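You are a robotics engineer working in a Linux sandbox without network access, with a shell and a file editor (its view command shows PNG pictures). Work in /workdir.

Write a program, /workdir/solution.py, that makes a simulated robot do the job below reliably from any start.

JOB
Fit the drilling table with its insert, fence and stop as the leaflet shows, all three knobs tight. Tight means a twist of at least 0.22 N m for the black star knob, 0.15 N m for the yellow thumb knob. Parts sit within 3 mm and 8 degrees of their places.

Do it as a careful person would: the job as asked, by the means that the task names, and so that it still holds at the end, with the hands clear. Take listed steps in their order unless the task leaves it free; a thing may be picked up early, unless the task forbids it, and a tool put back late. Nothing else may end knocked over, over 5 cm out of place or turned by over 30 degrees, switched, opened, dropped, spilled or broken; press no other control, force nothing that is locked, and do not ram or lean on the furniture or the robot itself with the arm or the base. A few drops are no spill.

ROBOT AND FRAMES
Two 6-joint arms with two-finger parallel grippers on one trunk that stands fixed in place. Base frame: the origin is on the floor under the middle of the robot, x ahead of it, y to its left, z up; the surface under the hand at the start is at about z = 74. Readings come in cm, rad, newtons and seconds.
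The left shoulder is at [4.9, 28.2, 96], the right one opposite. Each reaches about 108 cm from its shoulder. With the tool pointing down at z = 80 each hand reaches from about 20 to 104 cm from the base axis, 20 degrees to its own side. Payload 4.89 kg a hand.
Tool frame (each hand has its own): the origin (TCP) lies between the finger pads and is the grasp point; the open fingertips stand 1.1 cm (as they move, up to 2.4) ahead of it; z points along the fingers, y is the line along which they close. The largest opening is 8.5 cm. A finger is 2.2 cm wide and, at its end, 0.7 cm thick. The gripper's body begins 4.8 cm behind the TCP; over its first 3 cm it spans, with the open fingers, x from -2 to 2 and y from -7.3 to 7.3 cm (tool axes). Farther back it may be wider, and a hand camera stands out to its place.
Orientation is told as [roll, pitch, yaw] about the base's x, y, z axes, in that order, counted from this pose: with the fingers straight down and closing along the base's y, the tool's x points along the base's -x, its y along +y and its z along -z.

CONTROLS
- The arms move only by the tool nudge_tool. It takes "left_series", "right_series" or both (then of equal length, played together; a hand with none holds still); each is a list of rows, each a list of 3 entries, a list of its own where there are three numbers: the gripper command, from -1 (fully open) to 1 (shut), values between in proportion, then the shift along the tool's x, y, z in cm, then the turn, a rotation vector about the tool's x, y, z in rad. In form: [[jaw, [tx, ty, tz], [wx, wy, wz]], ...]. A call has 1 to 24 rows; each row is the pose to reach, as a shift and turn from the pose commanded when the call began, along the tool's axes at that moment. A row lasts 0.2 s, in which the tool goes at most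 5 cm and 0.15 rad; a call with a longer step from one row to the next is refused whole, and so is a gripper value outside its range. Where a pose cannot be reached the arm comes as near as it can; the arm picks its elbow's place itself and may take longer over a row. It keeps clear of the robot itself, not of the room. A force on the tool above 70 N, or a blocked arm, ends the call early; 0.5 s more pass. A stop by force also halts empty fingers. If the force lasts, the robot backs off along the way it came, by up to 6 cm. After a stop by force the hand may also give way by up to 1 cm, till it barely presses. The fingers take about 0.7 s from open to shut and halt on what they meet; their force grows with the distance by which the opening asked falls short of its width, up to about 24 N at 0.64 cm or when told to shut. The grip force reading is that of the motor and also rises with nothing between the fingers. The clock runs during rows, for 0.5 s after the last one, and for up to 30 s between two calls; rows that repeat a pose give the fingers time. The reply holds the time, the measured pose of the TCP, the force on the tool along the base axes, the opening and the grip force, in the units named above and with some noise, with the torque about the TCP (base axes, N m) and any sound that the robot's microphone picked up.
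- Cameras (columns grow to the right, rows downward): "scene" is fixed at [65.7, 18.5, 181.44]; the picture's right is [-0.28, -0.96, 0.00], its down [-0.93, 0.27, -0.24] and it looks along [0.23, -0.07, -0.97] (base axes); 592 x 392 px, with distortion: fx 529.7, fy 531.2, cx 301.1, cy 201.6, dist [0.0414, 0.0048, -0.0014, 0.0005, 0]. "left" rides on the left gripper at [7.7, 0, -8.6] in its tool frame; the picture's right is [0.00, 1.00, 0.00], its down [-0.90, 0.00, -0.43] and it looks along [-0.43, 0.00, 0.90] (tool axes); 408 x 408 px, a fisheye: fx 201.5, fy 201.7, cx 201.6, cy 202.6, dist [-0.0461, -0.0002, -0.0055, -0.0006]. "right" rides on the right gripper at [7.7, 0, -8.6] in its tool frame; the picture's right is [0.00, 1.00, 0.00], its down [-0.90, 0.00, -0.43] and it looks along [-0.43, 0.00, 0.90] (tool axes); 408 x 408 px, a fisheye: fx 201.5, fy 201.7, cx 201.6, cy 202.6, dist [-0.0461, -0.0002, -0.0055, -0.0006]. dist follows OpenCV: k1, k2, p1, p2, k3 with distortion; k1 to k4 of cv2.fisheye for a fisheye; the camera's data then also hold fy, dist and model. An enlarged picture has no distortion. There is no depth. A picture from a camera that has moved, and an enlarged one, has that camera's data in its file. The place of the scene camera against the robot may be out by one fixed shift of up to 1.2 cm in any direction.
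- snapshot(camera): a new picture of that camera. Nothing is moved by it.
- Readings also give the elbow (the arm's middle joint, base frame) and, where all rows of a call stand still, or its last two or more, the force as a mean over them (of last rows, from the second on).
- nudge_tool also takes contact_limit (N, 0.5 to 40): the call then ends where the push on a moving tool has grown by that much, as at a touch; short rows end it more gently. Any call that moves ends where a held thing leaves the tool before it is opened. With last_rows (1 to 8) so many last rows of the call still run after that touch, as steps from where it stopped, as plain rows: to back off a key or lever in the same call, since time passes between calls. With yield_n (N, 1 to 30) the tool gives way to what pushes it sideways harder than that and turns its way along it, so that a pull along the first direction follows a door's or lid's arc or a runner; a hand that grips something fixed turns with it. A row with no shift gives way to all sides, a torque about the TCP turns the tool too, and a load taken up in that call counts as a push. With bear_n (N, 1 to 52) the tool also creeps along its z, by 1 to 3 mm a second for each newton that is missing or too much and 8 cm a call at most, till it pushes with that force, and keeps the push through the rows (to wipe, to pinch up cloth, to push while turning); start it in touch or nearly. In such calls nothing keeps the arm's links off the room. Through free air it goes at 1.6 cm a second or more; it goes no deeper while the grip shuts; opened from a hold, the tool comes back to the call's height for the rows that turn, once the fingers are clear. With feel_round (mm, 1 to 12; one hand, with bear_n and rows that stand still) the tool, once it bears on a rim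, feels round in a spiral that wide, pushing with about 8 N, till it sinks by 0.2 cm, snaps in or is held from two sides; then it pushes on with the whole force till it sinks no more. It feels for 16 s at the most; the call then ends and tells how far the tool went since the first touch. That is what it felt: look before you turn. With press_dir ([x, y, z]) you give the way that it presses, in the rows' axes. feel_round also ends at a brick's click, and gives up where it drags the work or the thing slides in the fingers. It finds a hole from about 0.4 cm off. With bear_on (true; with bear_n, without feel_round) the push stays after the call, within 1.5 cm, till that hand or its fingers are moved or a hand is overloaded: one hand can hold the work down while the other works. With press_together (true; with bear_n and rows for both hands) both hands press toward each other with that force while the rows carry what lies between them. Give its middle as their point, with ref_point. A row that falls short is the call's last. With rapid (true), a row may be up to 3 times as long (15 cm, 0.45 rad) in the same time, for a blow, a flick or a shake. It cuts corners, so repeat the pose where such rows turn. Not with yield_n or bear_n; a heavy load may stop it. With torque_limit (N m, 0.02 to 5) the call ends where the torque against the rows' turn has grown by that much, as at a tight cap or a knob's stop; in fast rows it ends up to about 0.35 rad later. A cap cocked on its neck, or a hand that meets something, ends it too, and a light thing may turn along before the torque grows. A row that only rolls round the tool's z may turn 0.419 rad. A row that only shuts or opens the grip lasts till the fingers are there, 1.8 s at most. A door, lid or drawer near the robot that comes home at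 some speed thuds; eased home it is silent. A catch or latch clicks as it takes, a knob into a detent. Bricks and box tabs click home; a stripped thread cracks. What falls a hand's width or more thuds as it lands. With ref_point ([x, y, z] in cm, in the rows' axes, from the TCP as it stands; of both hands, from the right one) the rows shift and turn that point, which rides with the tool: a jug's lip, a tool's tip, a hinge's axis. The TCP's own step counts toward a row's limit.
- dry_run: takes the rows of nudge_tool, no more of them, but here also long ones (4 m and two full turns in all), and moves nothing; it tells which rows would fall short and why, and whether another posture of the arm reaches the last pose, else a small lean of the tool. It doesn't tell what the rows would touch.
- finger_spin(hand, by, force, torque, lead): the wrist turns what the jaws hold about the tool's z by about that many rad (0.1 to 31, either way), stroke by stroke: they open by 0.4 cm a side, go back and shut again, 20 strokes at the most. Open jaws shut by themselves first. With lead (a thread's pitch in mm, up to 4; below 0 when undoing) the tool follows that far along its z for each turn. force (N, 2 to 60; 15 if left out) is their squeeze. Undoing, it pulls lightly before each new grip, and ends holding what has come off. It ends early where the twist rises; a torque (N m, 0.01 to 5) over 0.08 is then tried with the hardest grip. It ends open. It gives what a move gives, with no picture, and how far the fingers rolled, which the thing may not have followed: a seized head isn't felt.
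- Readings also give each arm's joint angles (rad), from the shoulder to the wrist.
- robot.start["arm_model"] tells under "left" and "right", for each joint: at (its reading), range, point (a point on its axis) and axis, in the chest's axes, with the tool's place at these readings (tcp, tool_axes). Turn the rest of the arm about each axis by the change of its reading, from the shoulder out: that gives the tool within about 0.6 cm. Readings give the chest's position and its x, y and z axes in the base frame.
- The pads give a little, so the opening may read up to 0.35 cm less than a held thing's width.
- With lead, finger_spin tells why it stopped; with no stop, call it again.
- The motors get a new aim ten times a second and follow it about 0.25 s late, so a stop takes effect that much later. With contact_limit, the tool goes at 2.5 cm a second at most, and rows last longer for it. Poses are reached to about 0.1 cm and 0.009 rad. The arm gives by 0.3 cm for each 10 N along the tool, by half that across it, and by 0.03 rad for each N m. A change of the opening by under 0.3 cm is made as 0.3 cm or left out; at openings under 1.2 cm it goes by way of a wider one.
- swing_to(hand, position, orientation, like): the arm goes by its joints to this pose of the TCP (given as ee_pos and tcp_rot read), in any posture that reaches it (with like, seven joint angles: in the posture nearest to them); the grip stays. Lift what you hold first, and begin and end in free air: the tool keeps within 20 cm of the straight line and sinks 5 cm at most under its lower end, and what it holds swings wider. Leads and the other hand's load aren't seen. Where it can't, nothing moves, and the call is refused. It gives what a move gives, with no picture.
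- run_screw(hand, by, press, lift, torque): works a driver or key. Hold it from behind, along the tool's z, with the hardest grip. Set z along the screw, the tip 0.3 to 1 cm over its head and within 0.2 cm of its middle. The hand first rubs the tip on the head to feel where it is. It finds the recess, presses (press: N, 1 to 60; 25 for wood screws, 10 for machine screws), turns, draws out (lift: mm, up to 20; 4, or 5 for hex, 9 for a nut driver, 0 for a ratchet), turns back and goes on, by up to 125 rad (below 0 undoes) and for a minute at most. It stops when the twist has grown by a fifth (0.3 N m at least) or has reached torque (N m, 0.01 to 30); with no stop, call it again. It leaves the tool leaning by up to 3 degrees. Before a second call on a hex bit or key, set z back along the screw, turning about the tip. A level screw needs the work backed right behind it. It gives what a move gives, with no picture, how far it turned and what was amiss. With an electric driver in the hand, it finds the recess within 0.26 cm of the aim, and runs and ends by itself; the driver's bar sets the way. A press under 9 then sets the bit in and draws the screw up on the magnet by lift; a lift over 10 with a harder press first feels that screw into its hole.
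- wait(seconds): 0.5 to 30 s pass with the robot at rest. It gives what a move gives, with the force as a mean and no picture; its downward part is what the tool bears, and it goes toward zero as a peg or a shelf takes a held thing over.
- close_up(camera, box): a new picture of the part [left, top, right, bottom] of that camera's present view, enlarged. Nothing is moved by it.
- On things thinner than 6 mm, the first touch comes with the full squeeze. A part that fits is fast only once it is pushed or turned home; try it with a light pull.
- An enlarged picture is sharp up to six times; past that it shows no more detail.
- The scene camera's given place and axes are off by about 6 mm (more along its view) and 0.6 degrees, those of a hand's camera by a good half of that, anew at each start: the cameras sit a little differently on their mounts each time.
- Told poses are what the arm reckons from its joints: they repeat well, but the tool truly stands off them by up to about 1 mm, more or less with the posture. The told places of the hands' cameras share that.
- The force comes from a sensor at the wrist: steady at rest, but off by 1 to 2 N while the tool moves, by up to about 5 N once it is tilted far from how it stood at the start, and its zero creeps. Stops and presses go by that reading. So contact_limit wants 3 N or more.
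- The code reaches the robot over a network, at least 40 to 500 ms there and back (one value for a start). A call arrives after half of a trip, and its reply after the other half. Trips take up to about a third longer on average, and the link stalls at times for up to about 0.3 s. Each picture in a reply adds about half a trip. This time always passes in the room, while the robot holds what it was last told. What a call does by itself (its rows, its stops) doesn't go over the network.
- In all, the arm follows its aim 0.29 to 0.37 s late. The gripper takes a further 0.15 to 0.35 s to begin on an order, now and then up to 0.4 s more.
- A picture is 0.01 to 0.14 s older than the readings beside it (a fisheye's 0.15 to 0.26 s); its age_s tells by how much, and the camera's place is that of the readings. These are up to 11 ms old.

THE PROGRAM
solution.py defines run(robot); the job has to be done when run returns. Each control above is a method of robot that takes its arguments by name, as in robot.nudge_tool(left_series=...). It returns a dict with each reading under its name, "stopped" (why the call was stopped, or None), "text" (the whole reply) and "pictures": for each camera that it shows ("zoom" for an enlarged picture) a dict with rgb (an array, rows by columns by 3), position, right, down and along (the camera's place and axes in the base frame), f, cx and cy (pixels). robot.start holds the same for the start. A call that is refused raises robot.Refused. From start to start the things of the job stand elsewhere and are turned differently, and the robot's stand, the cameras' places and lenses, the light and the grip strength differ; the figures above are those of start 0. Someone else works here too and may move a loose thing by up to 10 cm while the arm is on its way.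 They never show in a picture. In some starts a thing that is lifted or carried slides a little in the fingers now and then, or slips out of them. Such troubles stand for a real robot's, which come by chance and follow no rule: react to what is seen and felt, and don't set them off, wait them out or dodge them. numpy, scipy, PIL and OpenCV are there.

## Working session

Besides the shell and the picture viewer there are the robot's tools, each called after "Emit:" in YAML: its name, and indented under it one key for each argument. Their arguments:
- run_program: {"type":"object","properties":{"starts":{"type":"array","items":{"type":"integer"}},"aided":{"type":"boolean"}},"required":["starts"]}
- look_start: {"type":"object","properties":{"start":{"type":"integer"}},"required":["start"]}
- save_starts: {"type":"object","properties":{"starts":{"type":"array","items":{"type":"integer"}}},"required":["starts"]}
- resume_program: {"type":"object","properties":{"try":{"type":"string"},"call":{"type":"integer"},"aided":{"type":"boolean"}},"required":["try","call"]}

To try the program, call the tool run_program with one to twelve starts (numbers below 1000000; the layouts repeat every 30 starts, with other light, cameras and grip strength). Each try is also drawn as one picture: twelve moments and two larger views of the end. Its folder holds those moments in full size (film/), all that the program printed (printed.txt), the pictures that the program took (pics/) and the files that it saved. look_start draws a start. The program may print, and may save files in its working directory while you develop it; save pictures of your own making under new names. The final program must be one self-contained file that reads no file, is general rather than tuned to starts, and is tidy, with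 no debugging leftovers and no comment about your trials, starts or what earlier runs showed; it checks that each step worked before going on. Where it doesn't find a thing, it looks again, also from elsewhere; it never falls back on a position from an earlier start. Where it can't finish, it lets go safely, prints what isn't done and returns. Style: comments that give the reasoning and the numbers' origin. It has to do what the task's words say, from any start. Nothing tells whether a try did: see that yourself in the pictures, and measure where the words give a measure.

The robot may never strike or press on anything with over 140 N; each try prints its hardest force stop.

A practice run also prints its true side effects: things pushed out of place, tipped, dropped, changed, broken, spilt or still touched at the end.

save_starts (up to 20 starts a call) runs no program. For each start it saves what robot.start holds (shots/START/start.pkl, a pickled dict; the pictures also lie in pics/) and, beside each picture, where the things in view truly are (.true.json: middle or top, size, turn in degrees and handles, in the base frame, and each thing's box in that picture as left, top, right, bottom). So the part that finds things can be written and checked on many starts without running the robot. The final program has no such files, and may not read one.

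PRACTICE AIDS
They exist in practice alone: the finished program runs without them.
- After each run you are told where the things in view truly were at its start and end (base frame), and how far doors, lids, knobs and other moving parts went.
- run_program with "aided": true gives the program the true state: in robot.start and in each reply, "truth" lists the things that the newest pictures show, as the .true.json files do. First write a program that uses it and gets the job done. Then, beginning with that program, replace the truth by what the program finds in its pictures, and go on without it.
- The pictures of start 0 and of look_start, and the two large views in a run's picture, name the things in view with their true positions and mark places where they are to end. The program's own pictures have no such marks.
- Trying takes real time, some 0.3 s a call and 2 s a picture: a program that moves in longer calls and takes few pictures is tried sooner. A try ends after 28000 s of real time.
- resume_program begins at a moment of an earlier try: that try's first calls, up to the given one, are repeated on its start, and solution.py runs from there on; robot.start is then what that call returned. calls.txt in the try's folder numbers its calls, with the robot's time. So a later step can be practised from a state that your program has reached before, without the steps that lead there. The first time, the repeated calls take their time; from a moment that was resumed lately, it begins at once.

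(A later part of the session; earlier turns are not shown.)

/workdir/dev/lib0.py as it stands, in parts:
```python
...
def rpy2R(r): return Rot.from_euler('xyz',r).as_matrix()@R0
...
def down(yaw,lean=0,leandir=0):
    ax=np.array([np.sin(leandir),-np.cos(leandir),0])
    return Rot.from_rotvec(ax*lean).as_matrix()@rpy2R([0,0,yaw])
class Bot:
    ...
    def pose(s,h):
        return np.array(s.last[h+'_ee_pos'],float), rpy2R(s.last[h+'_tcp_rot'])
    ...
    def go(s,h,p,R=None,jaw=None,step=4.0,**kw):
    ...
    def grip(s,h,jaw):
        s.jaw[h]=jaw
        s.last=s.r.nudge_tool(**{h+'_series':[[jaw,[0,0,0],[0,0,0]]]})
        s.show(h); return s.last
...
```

```bash
cd /workdir; grep -A2 '^dry' runs/003_start0/printed.txt | cut -c1-500; cat runs/003_start0/calls.txt | cut -c1-150; cat > dev/mont.py <<'EOF'
import sys,glob
from PIL import Image, ImageDraw
out,cols,scale=sys.argv[1],int(sys.argv[2]),float(sys.argv[3])
fs=sys.argv[4:]
ims=[Image.open(f).convert('RGB') for f in fs]
ims=[im.resize((int(im.width*scale),int(im.height*scale)),Image.LANCZOS) for im in ims]
w=max(i.width for i in ims);h=max(i.height for i in ims)
W=Image.new('RGB',(w*cols,h*((len(ims)+cols-1)//cols)))
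for i,(im,f) in enumerate(zip(ims,fs)):
    ImageDraw.Draw(im).text((3,3),f.split('/')[-1],fill=(255,0,255))
    W.paste(im,((i%cols)*w,(i//cols)*h))
W.save(out)
EOF
ls runs/003_start0/pics; python3 dev/mont.py pics/m.png 3 1.3 $(ls runs/003_start0/pics/*.png | tail -8)
```

```text
dry right [96.5, -12.5, 77] right hand would fall short: row 1 (row 1: joint 3 at its end (1 is at the shoulder); short by 3.3 cm and 0.0 rad; no clear posture reaches the last pose from here; it does with the tool turned by [0.367, -0.367, 0.0] rad about the base axes)
dry right [96.5, -20.5, 78] right hand would fall short: row 1 (row 1: joint 3 at its end (1 is at the shoulder); short by 0.6 cm and 0.0 rad; no clear posture reaches the last pose from here; it does with the tool turned by [0.367, -0.367, 0.0] rad about the base axes)
dry right [94, -2.7, 81] right hand would fall short: row 1 (row 1: joint 3 at its end (1 is at the shoulder); short by 5.2 cm and 0.0 rad; no clear posture reaches the last pose from here; it does with the tool turned by [0.367, -0.367, 0.0] rad about the base axes)
dry left [94, 18.3, 81] every row is in reach
dry left [94, -2.7, 81] left hand would fall short: row 1 (row 1: joint 3 at its end (1 is at the shoulder); short by 8.1 cm and 0.0 rad; no clear posture reaches the last pose from here)
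dry right [94, 18.3, 81] right hand would fall short: row 1 (row 1: joint 3 at its end (1 is at the shoulder); short by 18.3 cm and 0.0 rad; no clear posture reaches the last pose from here)
dry left [97, 41, 78] every row is in reach
dry left [97, 41, 88] every row is in reach
{'stopped': None, 'text': 'every row is in reach', 'every row is in reach': '', 'truth': [{'name': 'drilling table', 'centre': [87.6, 7.8, 76.7], 'size': [27.0, 19.0, 5.5], 'yaw': -86.0, 'tilt': 0, 'foot_top_z': [74.0, 79.5]}, {'name': 'drilling insert', 'centre': [88.8, 34.1, 75.6], 'size': [5.0, 5.0, 1.4], 'yaw': -92.0, 'tilt': 0, 'foot_top_z': [74.9, 76.3]}, {'name': 'drilling fence', 'centre': [96.9, 40.9, 78.1], 'size': [25.0, 6.3, 6.4], 'yaw': -92.0, 'tilt': 0, 'foot_top_z': [74.9, 81.3]},
t 4.4 left aim [82 10 92] at [82.01, 10.06, 92.11] [0.0, 0.0, 0.0] F [0.4, -0.3, -0.3] T [0.03, 0.06, 0.0] gap 8.52 0.1 stop None []
1 0.1 s dry_run
2 0.3 s dry_run
3 0.4 s dry_run
4 0.6 s dry_run
5 0.7 s dry_run
6 0.9 s dry_run
7 1.1 s dry_run
8 1.2 s dry_run
9 4.4 s nudge_tool
10 4.6 s snapshot
11 4.8 s close_up
12 8.2 s nudge_tool
13 8.3 s snapshot
14 8.5 s close_up
15 10.8 s nudge_tool
16 10.9 s snapshot
17 11.2 s close_up
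18 13.2 s nudge_tool
19 13.4 s close_up
20 15.2 s nudge_tool
21 15.4 s close_up
000_left.json
000_left.png
000_right.json
000_right.png
000_scene.json
000_scene.png
010_left.json
010_left.png
011_zoom.json
011_zoom.png
014_left.json
014_left.png
015_zoom.json
015_zoom.png
017_right.json
017_right.png
018_zoom.json
018_zoom.png
021_zoom.json
021_zoom.png
023_zoom.json
023_zoom.png
```

View /workdir/pics/m.png

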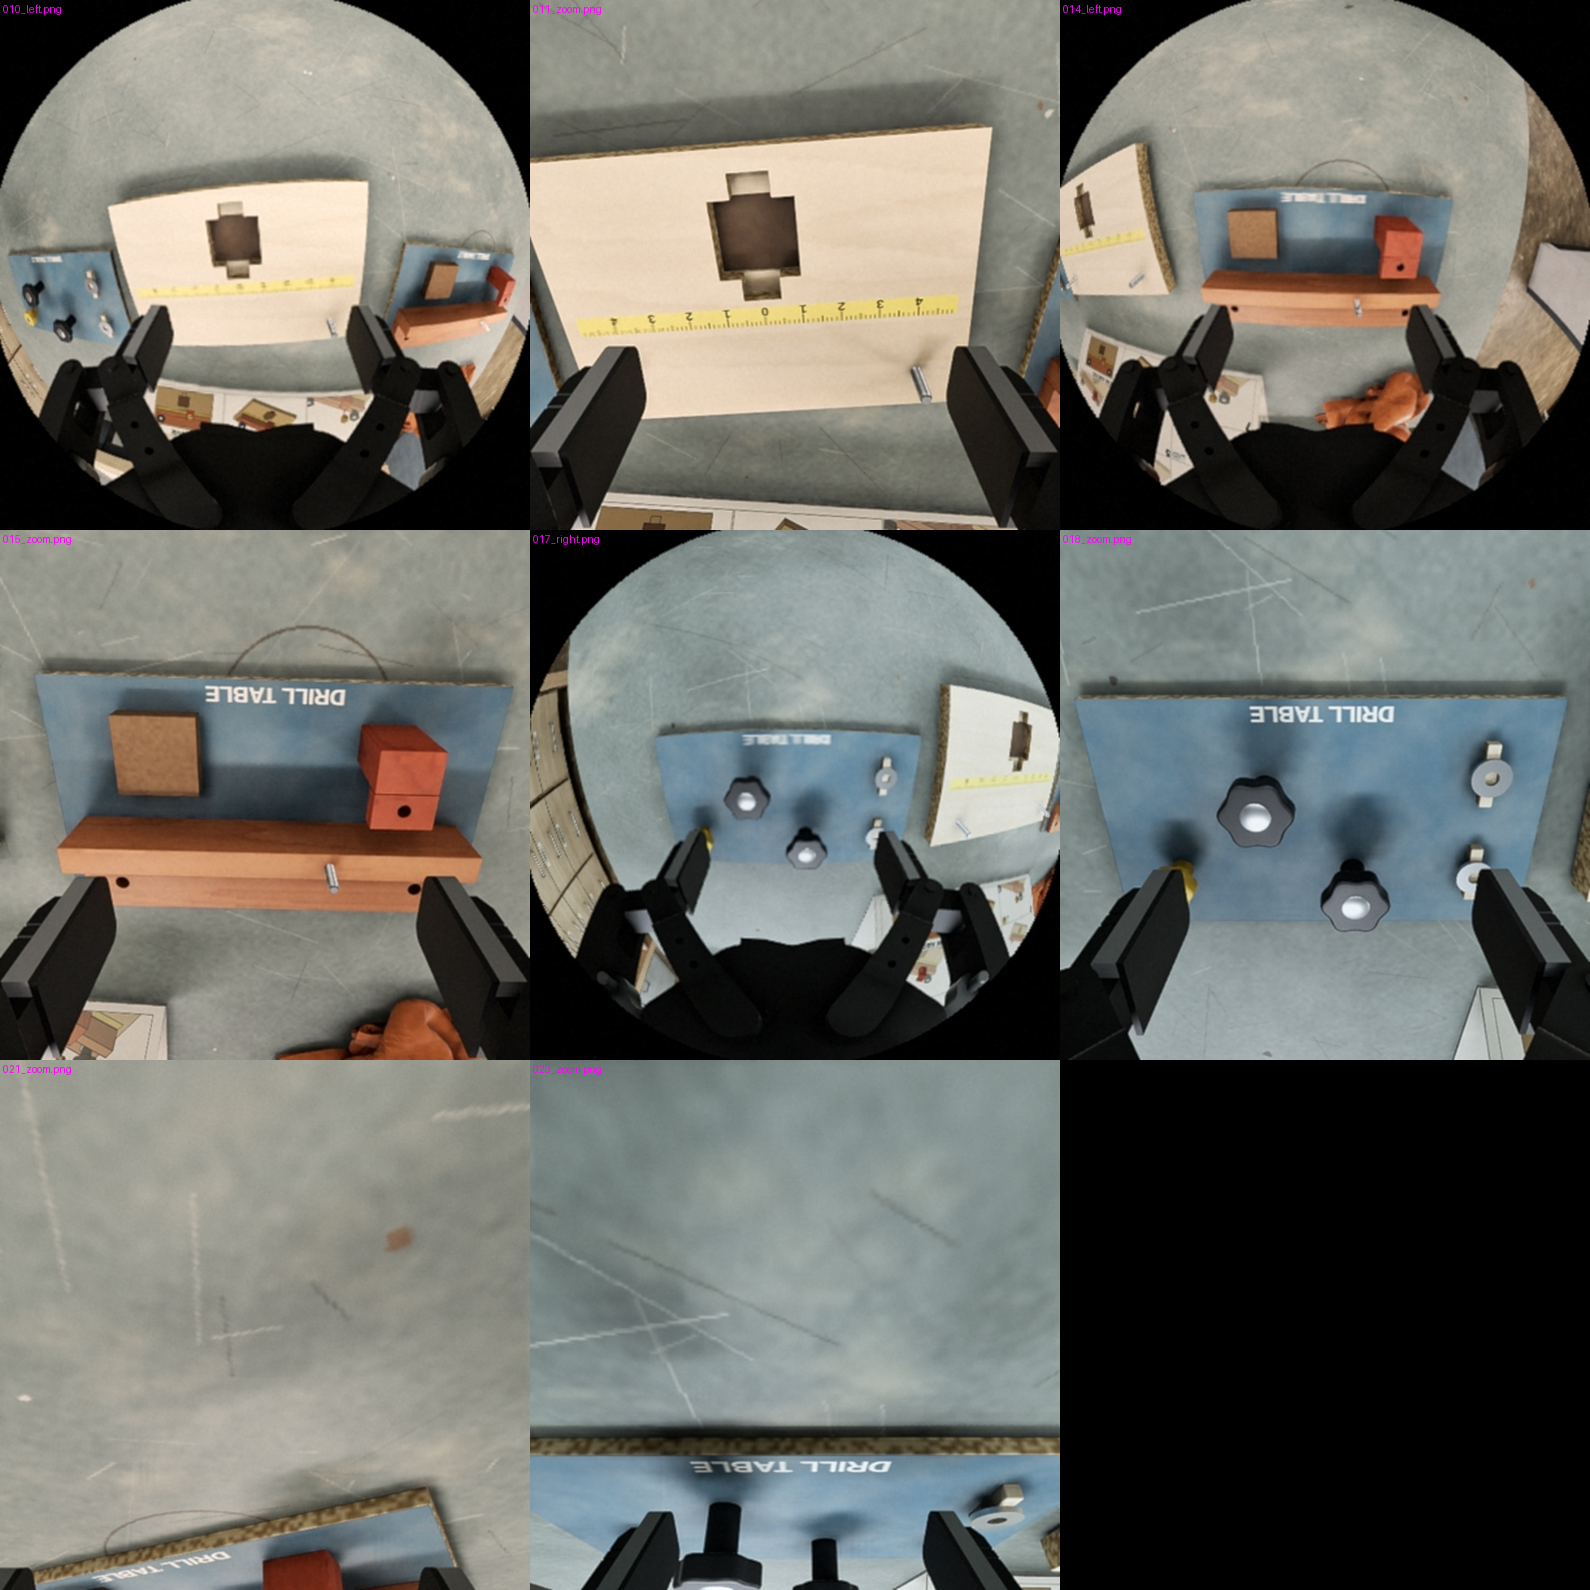

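```bash
cd /workdir; cat > dev/e2.py <<'EOF'
def tr(r,names=('table','board')):
    for t in r.get('truth',[]):
        if any(n in t['name'] for n in names): print('   ',t)
def run(robot):
    b=Bot(robot)
    b.go('left',[80,7,92],down(0),jaw=1)
    b.go('left',[80,0,80],down(0))
    b.go('left',[80,0,75],down(0),contact_limit=4)
    b.go('left',[80,0,82],down(0))
    b.go('left',[84.2,7.5,82],down(0.07))
    b.go('left',[84.2,7.5,74],down(0.07),contact_limit=4)
    p,R=b.pose('left')
    b.go('left',p+[0,0,0.3],R)
    p,R=b.pose('left')
    for k in range(1,8):
        b.go('left',p+[-k*1.5,0,0],R,contact_limit=25)
    tr(robot.snapshot(camera='scene'))
    p,R=b.pose('left')
    b.go('left',p+[0.5,0,10],R)
    b.go('left',[60,35,95],R)
    # knob board
    b.go('right',[87,-18,82],down(0),jaw=1)
    b.go('right',[87,-18,74],down(0),contact_limit=4)
    b.go('right',[87,-18,82],down(0))
    b.go('right',[80,-22,82],down(0))
    b.go('right',[80,-22,74],down(0),contact_limit=4)
    p,R=b.pose('right')
    b.go('right',p+[0,0,0.3],R)
    b.go('right',p+[5.5,0,0.3],R,contact_limit=20)
    b.go('right',[80,-22,82],down(0))
    b.go('right',[60,-35,95],down(0))
    tr(robot.snapshot(camera='scene'))
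EOF
cat dev/lib0.py dev/e2.py > solution.py
```

```text
(no output)
```

Emit:
run_program:
  starts: [0]
  aided: true

```text
start 0: the program ran to its end; ended at 45 s after 27 calls; force stops 0; side effects: none; picture: runs/004_start0/film.png
truly, at the start (base frame, cm): drilling table middle [87.6, 7.8, 76.7], turned -86.0 degrees; drilling insert middle [88.8, 34.1, 75.6], turned -92.0 degrees; drilling fence middle [96.9, 40.9, 78.1], turned -92.0 degrees; fence stop middle [89.4, 48.1, 77.5], turned -92.0 degrees; fence washer middle [89.5, -12.5, 75.8], turned -90.0 degrees; fence washer middle [96.5, -12.5, 75.8], turned -90.0 degrees; black star knob middle [96.5, -20.5, 76.9], turned -90.0 degrees; black star knob middle [90.5, -26.0, 76.9], turned -90.0 degrees; yellow thumb knob middle [96.5, -32.0, 76.3], turned -90.0 degrees; knob board middle [93.0, -22.5, 74.8], turned -90.0 degrees
truly, at the end (base frame, cm): drilling table middle [79.4, 8.0, 76.7], turned -85.0 degrees; drilling insert middle [88.8, 34.1, 75.6], turned -92.0 degrees; drilling fence middle [96.9, 40.9, 78.1], turned -92.0 degrees; fence stop middle [89.4, 48.1, 77.5], turned -92.0 degrees; fence washer middle [91.1, -12.5, 75.8], turned -90.0 degrees; fence washer middle [98.1, -12.5, 75.8], turned -90.0 degrees; black star knob middle [98.1, -20.5, 76.9], turned -90.0 degrees; black star knob middle [92.1, -26.0, 76.9], turned -90.0 degrees; yellow thumb knob middle [98.0, -32.0, 76.3], turned -90.0 degrees; fence board middle [92.5, 41.0, 74.4], turned -92.0 degrees; knob board middle [94.6, -22.5, 74.8], turned -90.0 degrees
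oot_top_z': [74.0, 75.7]}
    {'name': 'fence board', 'centre': [92.5, 41.0, 74.4], 'size': [28.0, 16.0, 0.9], 'yaw': -92.0, 'tilt': 0, 'foot_top_z': [74.0, 74.9]}
t 23.0 left aim [74.21  7.54 87.83] at [74.04, 7.51, 87.68] [-0.002, -0.002, 0.075] F [0.1, -0.1, -0.4] T [0.01, 0.01, -0.01] gap 0.0 19.1 stop None []
t 25.3 left aim [60 35 95] at [60.08, 35.06, 95.06] [-0.004, -0.011, 0.066] F [0.5, -0.2, -0.4] T [0.05, 0.06, 0.01] gap 0.0 19.1 stop None []
t 27.7 right aim [ 87 -18  82] at [86.94, -17.96, 82.02] [-0.002, -0.001, 0.0] F [0.3, 0.5, 0.3] T [-0.05, 0.01, 0.0] gap 0.0 19.5 stop None []
t 30.7 right aim [ 87 -18  74] at [87.0, -18.04, 77.23] [0.0, -0.003, 0.0] F [-1.1, 0.2, 1.0] T [-0.02, -0.03, 0.0] gap 0.0 13.5 stop stopped in row 3 (right hand): the force on the tool changed by as much as was asked; the commanded pose now lies on the row's line, as far along as the tool got []
t 31.9 right aim [ 87 -18  82] at [86.98, -18.03, 81.96] [0.003, 0.003, 0.0] F [-0.2, 0.1, -0.5] T [-0.01, -0.03, -0.01] gap 0.0 19.3 stop None []
t 33.4 right aim [ 80 -22  82] at [79.99, -22.03, 82.04] [-0.002, 0.0, 0.0] F [0.2, 0.5, -0.2] T [-0.03, 0.03, 0.0] gap 0.0 19.6 stop None []
t 36.7 right aim [ 80 -22  74] at [80.04, -21.97, 76.35] [0.0, 0.0, 0.0] F [-0.6, 0.4, 0.8] T [-0.01, -0.02, 0.01] gap 0.0 19.0 stop stopped in row 3 (right hand): the force on the tool changed by as much as was asked; the commanded pose now lies on the row's line, as far along as the tool got []
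t 37.7 right aim [ 80.04 -21.97  76.65] at [80.02, -21.99, 76.65] [0.0, 0.0, 0.0] F [-0.3, 0.4, -0.1] T [-0.05, -0.04, -0.01] gap 0.0 19.1 stop None []
t 40.7 right aim [ 85.54 -21.97  76.65] at [85.52, -21.96, 76.61] [-0.002, 0.002, 0.0] F [-1.7, -0.4, -0.4] T [-0.03, -0.02, -0.01] gap 0.0 19.8 stop None []
t 41.8 right aim [ 80 -22  82] at [80.04, -22.0, 81.98] [0.0, -0.004, 0.0] F [0.5, 0.2, -0.6] T [-0.03, 0.07, 0.0] gap 0.0 19.9 stop None []
t 44.9 right aim [ 60 -35  95] at [60.14, -34.99, 95.07] [-0.002, 0.0, 0.0] F [-0.4, 0.1, -0.3] T [-0.01, -0.06, 0.0] gap 0.0 19.2 stop None []
    {'name': 'drilling table', 'centre': [79.4, 8.0, 76.7], 'size': [27.0, 19.0, 5.5], 'yaw': -85.0, 'tilt': 0, 'foot_top_z': [74.0, 79.5]}
    {'name': 'fence board', 'centre': [92.5, 41.0, 74.4], 'size': [28.0, 16.0, 0.9], 'yaw': -92.0, 'tilt': 0, 'foot_top_z': [74.0, 74.9]}
    {'name': 'knob board', 'centre': [94.6, -22.5, 74.8], 'size': [28.0, 16.0, 1.7], 'yaw': -90.0, 'tilt': 0, 'foot_top_z': [74.0, 75.7]}
```

```bash
cd /workdir; cat $(ls -d runs/* | tail -1)/printed.txt | cut -c1-220
```

```text
t 2.3 left aim [80  7 92] at [79.98, 6.99, 91.99] [0.005, 0.002, 0.0] F [0.2, -0.3, -0.2] T [0.03, 0.03, 0.0] gap 0.0 19.2 stop None []
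t 3.9 left aim [80  0 80] at [80.06, -0.1, 80.04] [-0.005, -0.003, 0.002] F [-0.1, -0.3, -0.1] T [0.04, 0.0, 0.01] gap 0.0 19.3 stop None []
t 5.5 left aim [80  0 75] at [80.03, -0.06, 78.88] [-0.007, -0.004, 0.002] F [0.2, 0.0, 1.1] T [0.0, 0.04, 0.01] gap 0.0 19.7 stop stopped in row 1 (left hand): the force on the tool changed by as much as was asked; the 
t 6.5 left aim [80  0 82] at [80.0, 0.05, 81.96] [0.005, 0.002, 0.002] F [-0.1, -0.3, 0.0] T [0.05, -0.02, 0.0] gap 0.0 18.4 stop None []
t 7.8 left aim [84.2  7.5 82. ] at [84.28, 7.43, 81.99] [-0.003, 0.005, 0.065] F [-0.1, -0.5, 0.2] T [0.08, -0.02, 0.0] gap 0.0 18.8 stop None []
t 10.8 left aim [84.2  7.5 74. ] at [84.16, 7.56, 77.48] [-0.003, -0.002, 0.074] F [-0.2, -0.5, 1.2] T [0.08, 0.03, 0.0] gap 0.0 19.3 stop stopped in row 2 (left hand): the force on the tool changed by as much as was ask
t 11.7 left aim [84.16  7.56 77.78] at [84.16, 7.55, 77.8] [-0.003, -0.003, 0.071] F [0.0, -0.3, -0.5] T [0.05, 0.0, -0.01] gap 0.0 19.0 stop None []
t 13.1 left aim [82.66  7.55 77.8 ] at [82.71, 7.52, 77.82] [-0.003, -0.003, 0.071] F [0.2, 0.2, 0.0] T [-0.02, 0.04, 0.0] gap 0.0 19.3 stop None []
t 14.5 left aim [81.16  7.55 77.8 ] at [81.32, 7.57, 77.84] [-0.005, -0.009, 0.071] F [6.6, -0.2, 2.1] T [-0.02, 0.0, -0.05] gap 0.0 18.9 stop None []
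t 15.9 left aim [79.66  7.55 77.8 ] at [79.69, 7.58, 77.88] [0.0, -0.007, 0.07] F [6.6, 0.0, 0.9] T [0.08, 0.01, -0.06] gap 0.0 19.2 stop None []
t 17.3 left aim [78.16  7.55 77.8 ] at [78.17, 7.53, 77.84] [-0.004, 0.003, 0.068] F [6.6, -0.8, 2.4] T [0.03, -0.03, -0.07] gap 0.0 18.9 stop None []
t 18.6 left aim [76.66  7.55 77.8 ] at [76.66, 7.59, 77.75] [-0.004, -0.002, 0.068] F [6.6, 0.3, 1.9] T [-0.03, -0.09, -0.07] gap 0.0 18.9 stop None []
t 20.0 left aim [75.16  7.55 77.8 ] at [75.12, 7.5, 77.79] [-0.002, -0.001, 0.075] F [6.4, -0.3, 1.1] T [0.05, 0.0, -0.06] gap 0.0 18.9 stop None []
t 21.4 left aim [73.66  7.55 77.8 ] at [73.71, 7.54, 77.83] [-0.003, -0.009, 0.073] F [7.1, -0.2, 2.2] T [0.06, 0.0, -0.08] gap 0.0 18.8 stop None []
    {'name': 'drilling table', 'centre': [79.6, 8.0, 76.7], 'size': [27.0, 19.0, 5.5], 'yaw': -85.0, 'tilt': 0, 'foot_top_z': [74.0, 79.5]}
    {'name': 'knob board', 'centre': [93.0, -22.5, 74.8], 'size': [28.0, 16.0, 1.7], 'yaw': -90.0, 'tilt': 0, 'foot_top_z': [74.0, 75.7]}
    {'name': 'fence board', 'centre': [92.5, 41.0, 74.4], 'size': [28.0, 16.0, 0.9], 'yaw': -92.0, 'tilt': 0, 'foot_top_z': [74.0, 74.9]}
t 23.0 left aim [74.21  7.54 87.83] at [74.04, 7.51, 87.68] [-0.002, -0.002, 0.075] F [0.1, -0.1, -0.4] T [0.01, 0.01, -0.01] gap 0.0 19.1 stop None []
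t 25.3 left aim [60 35 95] at [60.08, 35.06, 95.06] [-0.004, -0.011, 0.066] F [0.5, -0.2, -0.4] T [0.05, 0.06, 0.01] gap 0.0 19.1 stop None []
t 27.7 right aim [ 87 -18  82] at [86.94, -17.96, 82.02] [-0.002, -0.001, 0.0] F [0.3, 0.5, 0.3] T [-0.05, 0.01, 0.0] gap 0.0 19.5 stop None []
t 30.7 right aim [ 87 -18  74] at [87.0, -18.04, 77.23] [0.0, -0.003, 0.0] F [-1.1, 0.2, 1.0] T [-0.02, -0.03, 0.0] gap 0.0 13.5 stop stopped in row 3 (right hand): the force on the tool changed by as much as was asked; 
t 31.9 right aim [ 87 -18  82] at [86.98, -18.03, 81.96] [0.003, 0.003, 0.0] F [-0.2, 0.1, -0.5] T [-0.01, -0.03, -0.01] gap 0.0 19.3 stop None []
t 33.4 right aim [ 80 -22  82] at [79.99, -22.03, 82.04] [-0.002, 0.0, 0.0] F [0.2, 0.5, -0.2] T [-0.03, 0.03, 0.0] gap 0.0 19.6 stop None []
t 36.7 right aim [ 80 -22  74] at [80.04, -21.97, 76.35] [0.0, 0.0, 0.0] F [-0.6, 0.4, 0.8] T [-0.01, -0.02, 0.01] gap 0.0 19.0 stop stopped in row 3 (right hand): the force on the tool changed by as much as was asked; t
t 37.7 right aim [ 80.04 -21.97  76.65] at [80.02, -21.99, 76.65] [0.0, 0.0, 0.0] F [-0.3, 0.4, -0.1] T [-0.05, -0.04, -0.01] gap 0.0 19.1 stop None []
t 40.7 right aim [ 85.54 -21.97  76.65] at [85.52, -21.96, 76.61] [-0.002, 0.002, 0.0] F [-1.7, -0.4, -0.4] T [-0.03, -0.02, -0.01] gap 0.0 19.8 stop None []
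t 41.8 right aim [ 80 -22  82] at [80.04, -22.0, 81.98] [0.0, -0.004, 0.0] F [0.5, 0.2, -0.6] T [-0.03, 0.07, 0.0] gap 0.0 19.9 stop None []
t 44.9 right aim [ 60 -35  95] at [60.14, -34.99, 95.07] [-0.002, 0.0, 0.0] F [-0.4, 0.1, -0.3] T [-0.01, -0.06, 0.0] gap 0.0 19.2 stop None []
    {'name': 'drilling table', 'centre': [79.4, 8.0, 76.7], 'size': [27.0, 19.0, 5.5], 'yaw': -85.0, 'tilt': 0, 'foot_top_z': [74.0, 79.5]}
    {'name': 'fence board', 'centre': [92.5, 41.0, 74.4], 'size': [28.0, 16.0, 0.9], 'yaw': -92.0, 'tilt': 0, 'foot_top_z': [74.0, 74.9]}
    {'name': 'knob board', 'centre': [94.6, -22.5, 74.8], 'size': [28.0, 16.0, 1.7], 'yaw': -90.0, 'tilt': 0, 'foot_top_z': [74.0, 75.7]}
```

```bash
cd /workdir; cat > /tmp/a.py <<'EOF'
import json,pickle,numpy as np,sys
sys.path.insert(0,'dev')
from lib0 import *
np.set_printoptions(precision=4,suppress=True,linewidth=200)
for s in range(8):
    st=pickle.load(open(f'shots/{s}/start.pkl','rb'))
    for h in ('left','right'):
        p=st['pictures'][h]; R=rpy2R(st[h+'_tcp_rot'])
        m=st['arm_model'][h]
        print(s,h,R.T@(p['position']-st[h+'_ee_pos']),R.T@p['right'],R.T@p['along'],np.array(m['tcp'])+[0,0,96]-st[h+'_ee_pos'],p['f'],p['cx'],p['cy'])
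EOF
python3 /tmp/a.py
```

```text
0 left [ 7.66 -0.02 -8.64] [-0.0002  1.      0.    ] [-0.4315  0.      0.9022] [-0.01  0.01  0.  ] 201.5 201.6 202.6
0 right [ 7.6    0.017 -8.49 ] [-0.0002  1.      0.0004] [-0.4318 -0.0004  0.902 ] [-0.01 -0.01 -0.02] 201.5 201.6 202.6
1 left [ 7.7227  0.0255 -8.6455] [-0.0013  1.     -0.0007] [-0.4313  0.0001  0.9023] [0.   0.   0.01] 201.5 201.6 202.6
1 right [ 7.72 -0.07 -8.51] [-0.0003  1.     -0.0015] [-0.4322  0.0012  0.9017] [0. 0. 0.] 201.5 201.6 202.6
2 left [ 7.6301  0.0347 -8.63  ] [0.002  1.     0.0012] [-0.4328 -0.0002  0.9014] [ 0.   -0.03  0.  ] 201.5 201.6 202.6
2 right [ 7.7599  0.0586 -8.4601] [-0.      1.      0.0012] [-0.4321 -0.0011  0.9018] [-0.01 -0.05  0.  ] 201.5 201.6 202.6
3 left [ 7.69  0.05 -8.64] [ 0.0014  1.     -0.0001] [-0.4296  0.0006  0.9031] [-0.02  0.    0.01] 201.5 201.6 202.6
3 right [ 7.72  0.01 -8.4 ] [ 0.0007  1.     -0.0008] [-0.4293  0.001   0.9032] [-0.02  0.02 -0.02] 201.5 201.6 202.6
4 left [ 7.63    0.0827 -8.6502] [ 0.0018  1.     -0.0028] [-0.429   0.0033  0.9033] [0.01 0.03 0.  ] 201.5 201.6 202.6
4 right [ 7.777   0.0355 -8.5145] [ 0.0003  1.     -0.0012] [-0.4297  0.0011  0.903 ] [-0.01 -0.01  0.01] 201.5 201.6 202.6
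5 left [ 7.6672 -0.0772 -8.6145] [-0.0009  1.     -0.0005] [-0.4302  0.0001  0.9027] [ 0.01  0.   -0.02] 201.5 201.6 202.6
5 right [ 7.54  0.04 -8.48] [-0.0005  1.      0.0009] [-0.4293 -0.0011  0.9032] [ 0.01  0.01 -0.01] 201.5 201.6 202.6
6 left [ 7.65    0.0327 -8.6401] [-0.0007  1.      0.0003] [-0.4305 -0.0005  0.9026] [-0.02  0.    0.  ] 201.5 201.6 202.6
6 right [ 7.72  0.08 -8.51] [-0.0001  1.      0.0004] [-0.4302 -0.0004  0.9027] [0.01 0.   0.01] 201.5 201.6 202.6
7 left [ 7.7  -0.06 -8.65] [0.0006 1.     0.0003] [-0.4304  0.      0.9027] [ 0.01 -0.02  0.02] 201.5 201.6 202.6
7 right [ 7.623  -0.05   -8.5153] [0.0008 1.     0.0007] [-0.4297 -0.0003  0.9031] [ 0.    0.   -0.01] 201.5 201.6 202.6
```

```bash
cd /workdir; cat >> dev/lib0.py <<'EOF'
    def cam(s,h):
        p,R=s.pose(h)
        c=p+R@np.array([7.7,0,-8.6])
        A=np.array([[0,1,0],[-0.9027,0,-0.4303],[-0.4303,0,0.9027]])@R.T
        return c,A
    def zoom(s,h,P,rad):
        c,A=s.cam(h); q=A@(np.array(P)-c)
        d=np.linalg.norm(q); th=np.arccos(q[2]/d); thd=th*(1-0.0461*th**2)
        uv=np.array([201.6,202.6])+201.5*thd*q[:2]/max(1e-9,np.linalg.norm(q[:2]))
        r=201.5*np.arctan(rad/d)
        box=[int(max(0,uv[0]-r)),int(max(0,uv[1]-r)),int(min(408,uv[0]+r)),int(min(408,uv[1]+r))]
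        out=s.r.close_up(camera=h,box=box)['pictures']['zoom']
        out['tcp']=s.pose(h); out['hand']=h; out['gap']=s.last[h+'_finger_gap']; out['q']=s.last[h+'_joint angles']
        s.shots=getattr(s,'shots',[])+[out]
        return out
    def settle(s,h):
        s.last=s.r.nudge_tool(**{h+'_series':[[s.jaw[h],[0,0,0],[0,0,0]]]*2})
    def aim(s,h,P,dist,yaw,lean=0.0,off=0.0):
        """camera looks at P from dist, tool pitched by lean about its y"""
        R=down(yaw)@Rot.from_rotvec([0,lean,0]).as_matrix()
        al=R@Rot.from_rotvec([0,off,0]).as_matrix()@np.array([-0.4303,0,0.9027])
        p=np.array(P)-dist*al-R@np.array([7.7,0,-8.6])
        s.go(h,p,R); s.settle(h)
EOF
cat > dev/e3.py <<'EOF'
def run(robot):
    b=Bot(robot)
    b.go('left',[84.2,7.5,84],down(0.07),jaw=1)
    b.go('left',[84.2,7.5,77.9],down(0.07))
    b.go('left',[62,7.5,77.9],down(0.07),step=1.2)
    b.go('left',[62.5,7.5,92],down(0.07))
    b.grip('left',-1)
    T=[t for t in robot.snapshot(camera='scene')['truth'] if 'table' in t['name']]; print(T)
    C=np.array([67.7,8,76.5])
    for yaw in (0,0.8,1.57,-0.8,-1.57):
        b.go('left',[67,8,95],down(yaw)); b.settle('left')
        b.zoom('left',C,17); b.zoom('left',C+[-3.4,0,0],6)
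    for yaw,lean in ((0,0.4),(1.57,0.4),(-1.57,0.4),(0,-0.3)):
        b.aim('left',C,27,yaw,lean)
        b.zoom('left',C,17); b.zoom('left',C+[-3.4,0,0],6); b.zoom('left',C+[6.5,10.5,1.5],4); b.zoom('left',C+[6.5,-10.5,1.5],4)
    # fingers
    for jaw in (-1,-0.2,0.4,1):
        b.grip('left',jaw); b.settle('left')
        p,R=b.pose('left'); b.zoom('left',p,6.5)
    b.grip('left',-1)
    b.go('left',[75,40,100],down(0))
    F=np.array([94,41,77])
    for yaw,lean,dist in ((0,0,26),(0,-0.4,26),(1.2,0,26),(-1.2,0,26),(0.6,-0.4,28),(-0.6,-0.4,28)):
        b.aim('left',F+[-3,0,0],dist,yaw,lean)
        b.zoom('left',F,15); b.zoom('left',[89.4,48.1,77.5],5); b.zoom('left',[88.8,34.1,75.6],5); b.zoom('left',[97,48,78],7)
    b.go('left',[60,45,100],down(0))
    K=np.array([91,-22,76])
    for yaw,lean,dist in ((0,0,22),(0,-0.5,22),(1.2,0,22),(-1.2,0,22),(0.6,-0.7,24),(-0.6,-0.7,24)):
        b.aim('right',K+[-3,0,0],dist,yaw,lean)
        b.zoom('right',K,15); b.zoom('right',[90.5,-26,77],3.5); b.zoom('right',[96.5,-32,76.3],3); b.zoom('right',[89.5,-12.5,75.8],3)
    pickle.dump(b.shots,open('shots.pkl','wb'))
EOF
cat dev/lib0.py dev/e3.py > solution.py
```

```text
(no output)
```

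Emit:
run_program:
  starts: [0]

```text
start 0: the program crashed; ended at 12 s after 6 calls; force stops 0; side effects: none; picture: runs/005_start0/film.png
truly, at the start (base frame, cm): drilling table middle [87.6, 7.8, 76.7], turned -86.0 degrees; drilling insert middle [88.8, 34.1, 75.6], turned -92.0 degrees; drilling fence middle [96.9, 40.9, 78.1], turned -92.0 degrees; fence stop middle [89.4, 48.1, 77.5], turned -92.0 degrees; fence washer middle [89.5, -12.5, 75.8], turned -90.0 degrees; fence washer middle [96.5, -12.5, 75.8], turned -90.0 degrees; black star knob middle [96.5, -20.5, 76.9], turned -90.0 degrees; black star knob middle [90.5, -26.0, 76.9], turned -90.0 degrees; yellow thumb knob middle [96.5, -32.0, 76.3], turned -90.0 degrees; knob board middle [93.0, -22.5, 74.8], turned -90.0 degrees
truly, at the end (base frame, cm): drilling table middle [69.0, 7.9, 76.7], turned -86.0 degrees; drilling insert middle [88.8, 34.1, 75.6], turned -92.0 degrees; drilling fence middle [96.9, 40.9, 78.1], turned -92.0 degrees; fence stop middle [89.4, 48.1, 77.5], turned -92.0 degrees; fence washer middle [89.5, -12.5, 75.8], turned -90.0 degrees; fence washer middle [96.5, -12.5, 75.8], turned -90.0 degrees; black star knob middle [96.5, -20.5, 76.9], turned -90.0 degrees; black star knob middle [90.5, -26.0, 76.9], turned -90.0 degrees; yellow thumb knob middle [96.5, -32.0, 76.3], turned -90.0 degrees; knob board middle [93.0, -22.5, 74.8], turned -90.0 degrees
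t 2.8 left aim [84.2  7.5 84. ] at [84.14, 7.43, 83.98] [0.002, 0.0, 0.068] F [0.1, -0.1, -0.2] T [0.0, 0.01, 0.0] gap 0.0 19.2 stop None []
t 3.9 left aim [84.2  7.5 77.9] at [84.26, 7.54, 77.95] [0.0, -0.003, 0.068] F [-0.1, -0.3, -0.3] T [0.04, -0.01, 0.0] gap 0.0 19.3 stop None []
t 8.5 left aim [62.   7.5 77.9] at [62.16, 7.5, 78.06] [-0.005, -0.009, 0.075] F [6.4, 0.1, 2.7] T [-0.02, -0.01, -0.03] gap 0.0 14.7 stop None []
t 10.1 left aim [62.5  7.5 92. ] at [62.54, 7.43, 91.89] [0.0, 0.009, 0.065] F [0.2, -1.0, -0.5] T [0.14, 0.04, -0.01] gap 0.0 18.4 stop None []
t 12.0 left aim None at [62.51, 7.39, 91.88] [0.0, 0.011, 0.065] F [0.1, -1.2, -0.2] T [0.16, 0.02, -0.01] gap 8.52 0.1 stop None []
Traceback (most recent call last):
  File "solution.py", line 70, in run
    T=[t for t in robot.snapshot(camera='scene')['truth'] if 'table' in t['name']]; print(T)
                  ~~~~~~~~~~~~~~~~~~~~~~~~~~~~~~^^^^^^^^^
KeyError: 'truth'
```

```bash
cd /workdir; D=$(ls -d runs/* | tail -1); ls $D; grep -v 'aim None' $D/printed.txt | cut -c1-200;  python3 dev/mont.py pics/m.png 6 0.75 $(ls $D/pics/*zoom.png | head -30)
```

```text
calls.txt
film
film.png
pics
printed.txt
solution.py
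t 2.8 left aim [84.2  7.5 84. ] at [84.14, 7.43, 83.98] [0.002, 0.0, 0.068] F [0.1, -0.1, -0.2] T [0.0, 0.01, 0.0] gap 0.0 19.2 stop None []
t 3.9 left aim [84.2  7.5 77.9] at [84.26, 7.54, 77.95] [0.0, -0.003, 0.068] F [-0.1, -0.3, -0.3] T [0.04, -0.01, 0.0] gap 0.0 19.3 stop None []
t 8.5 left aim [62.   7.5 77.9] at [62.16, 7.5, 78.06] [-0.005, -0.009, 0.075] F [6.4, 0.1, 2.7] T [-0.02, -0.01, -0.03] gap 0.0 14.7 stop None []
t 10.1 left aim [62.5  7.5 92. ] at [62.54, 7.43, 91.89] [0.0, 0.009, 0.065] F [0.2, -1.0, -0.5] T [0.14, 0.04, -0.01] gap 0.0 18.4 stop None []
Traceback (most recent call last):
  File "solution.py", line 70, in run
    T=[t for t in robot.snapshot(camera='scene')['truth'] if 'table' in t['name']]; print(T)
                  ~~~~~~~~~~~~~~~~~~~~~~~~~~~~~~^^^^^^^^^
KeyError: 'truth'ls: cannot access 'runs/005_start0/pics/*zoom.png': No such file or directory
Traceback (most recent call last):
  File "/workdir/dev/mont.py", line 7, in <module>
    w=max(i.width for i in ims);h=max(i.height for i in ims)
ValueError: max() iterable argument is empty
```

```bash
cd /workdir; sed -i 's/C=np.array(\[67.7,8,76.5\])/C=np.array([69,7.9,76.5])/' dev/e3.py; cat dev/lib0.py dev/e3.py > solution.py
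```

```text
(no output)
```

Emit:
run_program:
  starts: [0]
  aided: true

```text
start 0: the program ran to its end; ended at 136 s after 138 calls; force stops 0; side effects: none; picture: runs/006_start0/film.png
truly, at the start (base frame, cm): drilling table middle [87.6, 7.8, 76.7], turned -86.0 degrees; drilling insert middle [88.8, 34.1, 75.6], turned -92.0 degrees; drilling fence middle [96.9, 40.9, 78.1], turned -92.0 degrees; fence stop middle [89.4, 48.1, 77.5], turned -92.0 degrees; fence washer middle [89.5, -12.5, 75.8], turned -90.0 degrees; fence washer middle [96.5, -12.5, 75.8], turned -90.0 degrees; black star knob middle [96.5, -20.5, 76.9], turned -90.0 degrees; black star knob middle [90.5, -26.0, 76.9], turned -90.0 degrees; yellow thumb knob middle [96.5, -32.0, 76.3], turned -90.0 degrees; knob board middle [93.0, -22.5, 74.8], turned -90.0 degrees
truly, at the end (base frame, cm): drilling table middle [69.0, 8.2, 76.7], turned -85.0 degrees; drilling insert middle [88.8, 34.1, 75.6], turned -92.0 degrees; drilling fence middle [96.9, 40.9, 78.1], turned -92.0 degrees; fence stop middle [89.4, 48.1, 77.5], turned -92.0 degrees; fence washer middle [89.5, -12.5, 75.8], turned -90.0 degrees; fence washer middle [96.5, -12.5, 75.8], turned -90.0 degrees; black star knob middle [96.5, -20.5, 76.9], turned -90.0 degrees; black star knob middle [90.5, -26.0, 76.9], turned -90.0 degrees; yellow thumb knob middle [96.5, -32.0, 76.3], turned -90.0 degrees; knob board middle [93.0, -22.5, 74.8], turned -90.0 degrees; fence board middle [92.5, 41.0, 74.4], turned -92.0 degrees
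-0.002] F [0.3, 0.7, 0.5] T [-0.09, 0.05, -0.05] gap 2.52 0.2 stop None []
t 67.3 left aim None at [60.58, 7.83, 90.48] [-0.007, -0.304, -0.002] F [0.4, 0.6, 0.5] T [-0.08, 0.06, -0.04] gap 0.0 17.9 stop None []
t 70.7 left aim None at [60.58, 7.83, 90.48] [-0.007, -0.304, -0.002] F [0.4, 0.6, 0.7] T [-0.07, 0.06, -0.04] gap 8.52 0.1 stop None []
t 73.5 left aim [ 75  40 100] at [74.94, 40.09, 100.1] [0.002, 0.002, 0.005] F [-0.2, -0.5, 0.1] T [0.06, -0.03, -0.01] gap 8.52 0.2 stop None []
t 75.1 left aim [87.51 41.   91.87] at [87.51, 40.87, 91.81] [0.002, 0.002, -0.003] F [-0.6, -0.8, 0.8] T [0.1, -0.07, -0.02] gap 8.52 0.0 stop None []
t 78.8 left aim [82.   41.   89.34] at [82.08, 40.96, 89.36] [0.0, -0.398, -0.002] F [-0.2, 0.7, 0.3] T [-0.08, -0.02, -0.05] gap 8.52 0.0 stop None []
t 83.6 left aim [89.74 37.75 91.87] at [89.71, 37.82, 91.96] [-0.002, 0.001, 1.202] F [0.2, 0.1, 0.3] T [-0.03, 0.05, -0.01] gap 8.52 0.1 stop None []
t 90.4 left aim [89.74 44.25 91.87] at [89.73, 44.16, 91.87] [0.0, -0.002, -1.199] F [0.2, -0.2, 0.3] T [0.02, 0.04, -0.02] gap 8.52 0.0 stop None []
t 96.3 left aim [82.33 35.07 90.67] at [82.32, 35.13, 90.63] [-0.005, -0.403, 0.602] F [0.8, 0.3, 0.4] T [-0.06, 0.09, -0.01] gap 8.52 0.2 stop None []
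t 101.2 left aim [82.33 46.93 90.67] at [82.34, 46.99, 90.7] [-0.002, -0.401, -0.601] F [-0.7, 0.7, -0.1] T [-0.1, -0.1, -0.03] gap 8.52 0.1 stop None []
t 105.6 left aim [ 60  45 100] at [60.02, 44.92, 100.11] [0.004, 0.0, -0.002] F [0.3, -0.2, 0.1] T [0.05, 0.05, -0.01] gap 8.52 0.0 stop None []
t 107.8 right aim [ 86.23 -22.    87.26] at [86.22, -22.03, 87.28] [0.0, 0.002, 0.0] F [-0.4, 0.3, 0.1] T [-0.04, -0.08, -0.01] gap 8.52 0.2 stop None []
t 111.4 right aim [ 81.05 -22.    85.03] at [81.02, -22.03, 85.04] [-0.005, -0.504, 0.002] F [-0.3, 0.5, -0.4] T [-0.09, -0.08, -0.01] gap 8.52 0.1 stop None []
t 116.3 right aim [ 87.36 -23.65  87.26] at [87.34, -23.56, 87.24] [0.0, -0.003, 1.197] F [-0.3, 0.1, -0.3] T [-0.02, -0.06, -0.01] gap 8.52 0.1 stop None []
t 123.0 right aim [ 87.36 -20.35  87.26] at [87.39, -20.34, 87.27] [-0.005, -0.002, -1.196] F [0.0, -0.5, -0.1] T [0.07, -0.01, 0.0] gap 8.52 0.2 stop None []
t 128.9 right aim [ 79.4  -27.89  84.3 ] at [79.46, -27.87, 84.27] [0.002, -0.704, 0.599] F [0.8, 1.4, -1.2] T [-0.13, -0.07, -0.04] gap 8.52 0.1 stop None []
t 133.8 right aim [ 79.4  -16.11  84.3 ] at [79.29, -16.2, 84.33] [-0.005, -0.702, -0.595] F [-1.9, -0.2, 0.6] T [0.0, -0.13, 0.13] gap 8.52 0.1 stop None []
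```

```bash
cd /workdir; D=$(ls -d runs/* | tail -1); ls $D; grep -v 'aim None' $D/printed.txt | cut -c1-120;  python3 dev/mont.py pics/m.png 6 0.75 $(ls $D/pics/*zoom.png | head -30)
```

```text
calls.txt
film
film.png
pics
printed.txt
shots.pkl
solution.py
t 2.7 left aim [84.2  7.5 84. ] at [84.13, 7.43, 84.01] [0.003, 0.004, 0.071] F [-0.1, -0.2, -0.1] T [0.01, 0.0, 0.01] g
t 3.9 left aim [84.2  7.5 77.9] at [84.29, 7.55, 77.87] [-0.002, -0.003, 0.071] F [0.0, -0.2, -0.1] T [0.04, 0.0, 0.0] g
t 8.5 left aim [62.   7.5 77.9] at [62.21, 7.59, 78.01] [-0.002, -0.012, 0.073] F [6.6, 0.1, 1.5] T [0.02, -0.06, -0.01]
t 10.3 left aim [62.5  7.5 92. ] at [62.41, 7.45, 91.92] [0.004, 0.009, 0.065] F [0.2, -0.7, -0.3] T [0.11, 0.04, 0.0] g
[{'name': 'drilling table', 'centre': [69.0, 8.2, 76.7], 'size': [27.0, 19.0, 5.5], 'yaw': -85.0, 'tilt': 0, 'foot_top_z
t 13.6 left aim [67  8 95] at [67.04, 8.04, 94.98] [0.002, 0.004, 0.002] F [-0.4, 0.0, -0.3] T [0.0, -0.05, 0.0] gap 8.5
t 17.5 left aim [67  8 95] at [67.0, 7.97, 94.99] [-0.007, 0.0, 0.798] F [0.1, 0.1, 0.2] T [-0.01, 0.01, 0.01] gap 8.52 
t 21.1 left aim [67  8 95] at [66.97, 7.98, 95.01] [0.0, 0.002, 1.569] F [0.3, 0.1, -0.2] T [0.0, 0.04, -0.01] gap 8.52 
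t 27.4 left aim [67  8 95] at [66.98, 8.04, 95.02] [-0.003, 0.001, -0.799] F [0.1, -0.3, 0.3] T [0.04, 0.03, -0.01] gap 
t 31.0 left aim [67  8 95] at [67.06, 7.97, 95.02] [0.0, 0.003, -1.571] F [0.3, -0.4, -0.2] T [0.05, 0.04, 0.0] gap 8.52
t 36.0 left aim [71.53  7.9  92.55] at [71.49, 7.85, 92.54] [-0.003, 0.396, 0.0] F [-0.3, -1.0, -1.2] T [0.12, 0.06, -0.
t 41.6 left aim [69.   10.43 92.55] at [69.02, 10.48, 92.55] [0.002, 0.396, 1.571] F [-0.1, 0.4, -0.6] T [-0.07, -0.01, 
t 50.2 left aim [69.    5.37 92.55] at [69.0, 5.43, 92.48] [0.003, 0.405, -1.571] F [0.3, -0.8, 0.4] T [0.09, 0.03, 0.03
t 55.8 left aim [60.6   7.9  90.41] at [60.58, 7.85, 90.5] [-0.007, -0.305, 0.0] F [0.3, 0.8, 0.6] T [-0.09, 0.05, -0.05
t 73.5 left aim [ 75  40 100] at [74.94, 40.09, 100.1] [0.002, 0.002, 0.005] F [-0.2, -0.5, 0.1] T [0.06, -0.03, -0.01] 
t 75.1 left aim [87.51 41.   91.87] at [87.51, 40.87, 91.81] [0.002, 0.002, -0.003] F [-0.6, -0.8, 0.8] T [0.1, -0.07, -
t 78.8 left aim [82.   41.   89.34] at [82.08, 40.96, 89.36] [0.0, -0.398, -0.002] F [-0.2, 0.7, 0.3] T [-0.08, -0.02, -
t 83.6 left aim [89.74 37.75 91.87] at [89.71, 37.82, 91.96] [-0.002, 0.001, 1.202] F [0.2, 0.1, 0.3] T [-0.03, 0.05, -0
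t 90.4 left aim [89.74 44.25 91.87] at [89.73, 44.16, 91.87] [0.0, -0.002, -1.199] F [0.2, -0.2, 0.3] T [0.02, 0.04, -0.
t 96.3 left aim [82.33 35.07 90.67] at [82.32, 35.13, 90.63] [-0.005, -0.403, 0.602] F [0.8, 0.3, 0.4] T [-0.06, 0.09, -
t 101.2 left aim [82.33 46.93 90.67] at [82.34, 46.99, 90.7] [-0.002, -0.401, -0.601] F [-0.7, 0.7, -0.1] T [-0.1, -0.1,
t 105.6 left aim [ 60  45 100] at [60.02, 44.92, 100.11] [0.004, 0.0, -0.002] F [0.3, -0.2, 0.1] T [0.05, 0.05, -0.01] g
t 107.8 right aim [ 86.23 -22.    87.26] at [86.22, -22.03, 87.28] [0.0, 0.002, 0.0] F [-0.4, 0.3, 0.1] T [-0.04, -0.08,
t 111.4 right aim [ 81.05 -22.    85.03] at [81.02, -22.03, 85.04] [-0.005, -0.504, 0.002] F [-0.3, 0.5, -0.4] T [-0.09,
t 116.3 right aim [ 87.36 -23.65  87.26] at [87.34, -23.56, 87.24] [0.0, -0.003, 1.197] F [-0.3, 0.1, -0.3] T [-0.02, -0
t 123.0 right aim [ 87.36 -20.35  87.26] at [87.39, -20.34, 87.27] [-0.005, -0.002, -1.196] F [0.0, -0.5, -0.1] T [0.07,
t 128.9 right aim [ 79.4  -27.89  84.3 ] at [79.46, -27.87, 84.27] [0.002, -0.704, 0.599] F [0.8, 1.4, -1.2] T [-0.13, -
t 133.8 right aim [ 79.4  -16.11  84.3 ] at [79.29, -16.2, 84.33] [-0.005, -0.702, -0.595] F [-1.9, -0.2, 0.6] T [0.0, -
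```

```bash
cd /workdir; D=runs/006_start0; python3 dev/mont.py pics/m.png 4 0.9 $(ls $D/pics/*zoom.png | sed -n '1p;2p;11,14p;27,30p;35,38p;60,61p'); python3 dev/mont.py pics/m2.png 4 0.9 $(ls $D/pics/*zoom.png | sed -n '39,42p;56,58p;72,74p;59p;62p')
```

```text
(no output)
```

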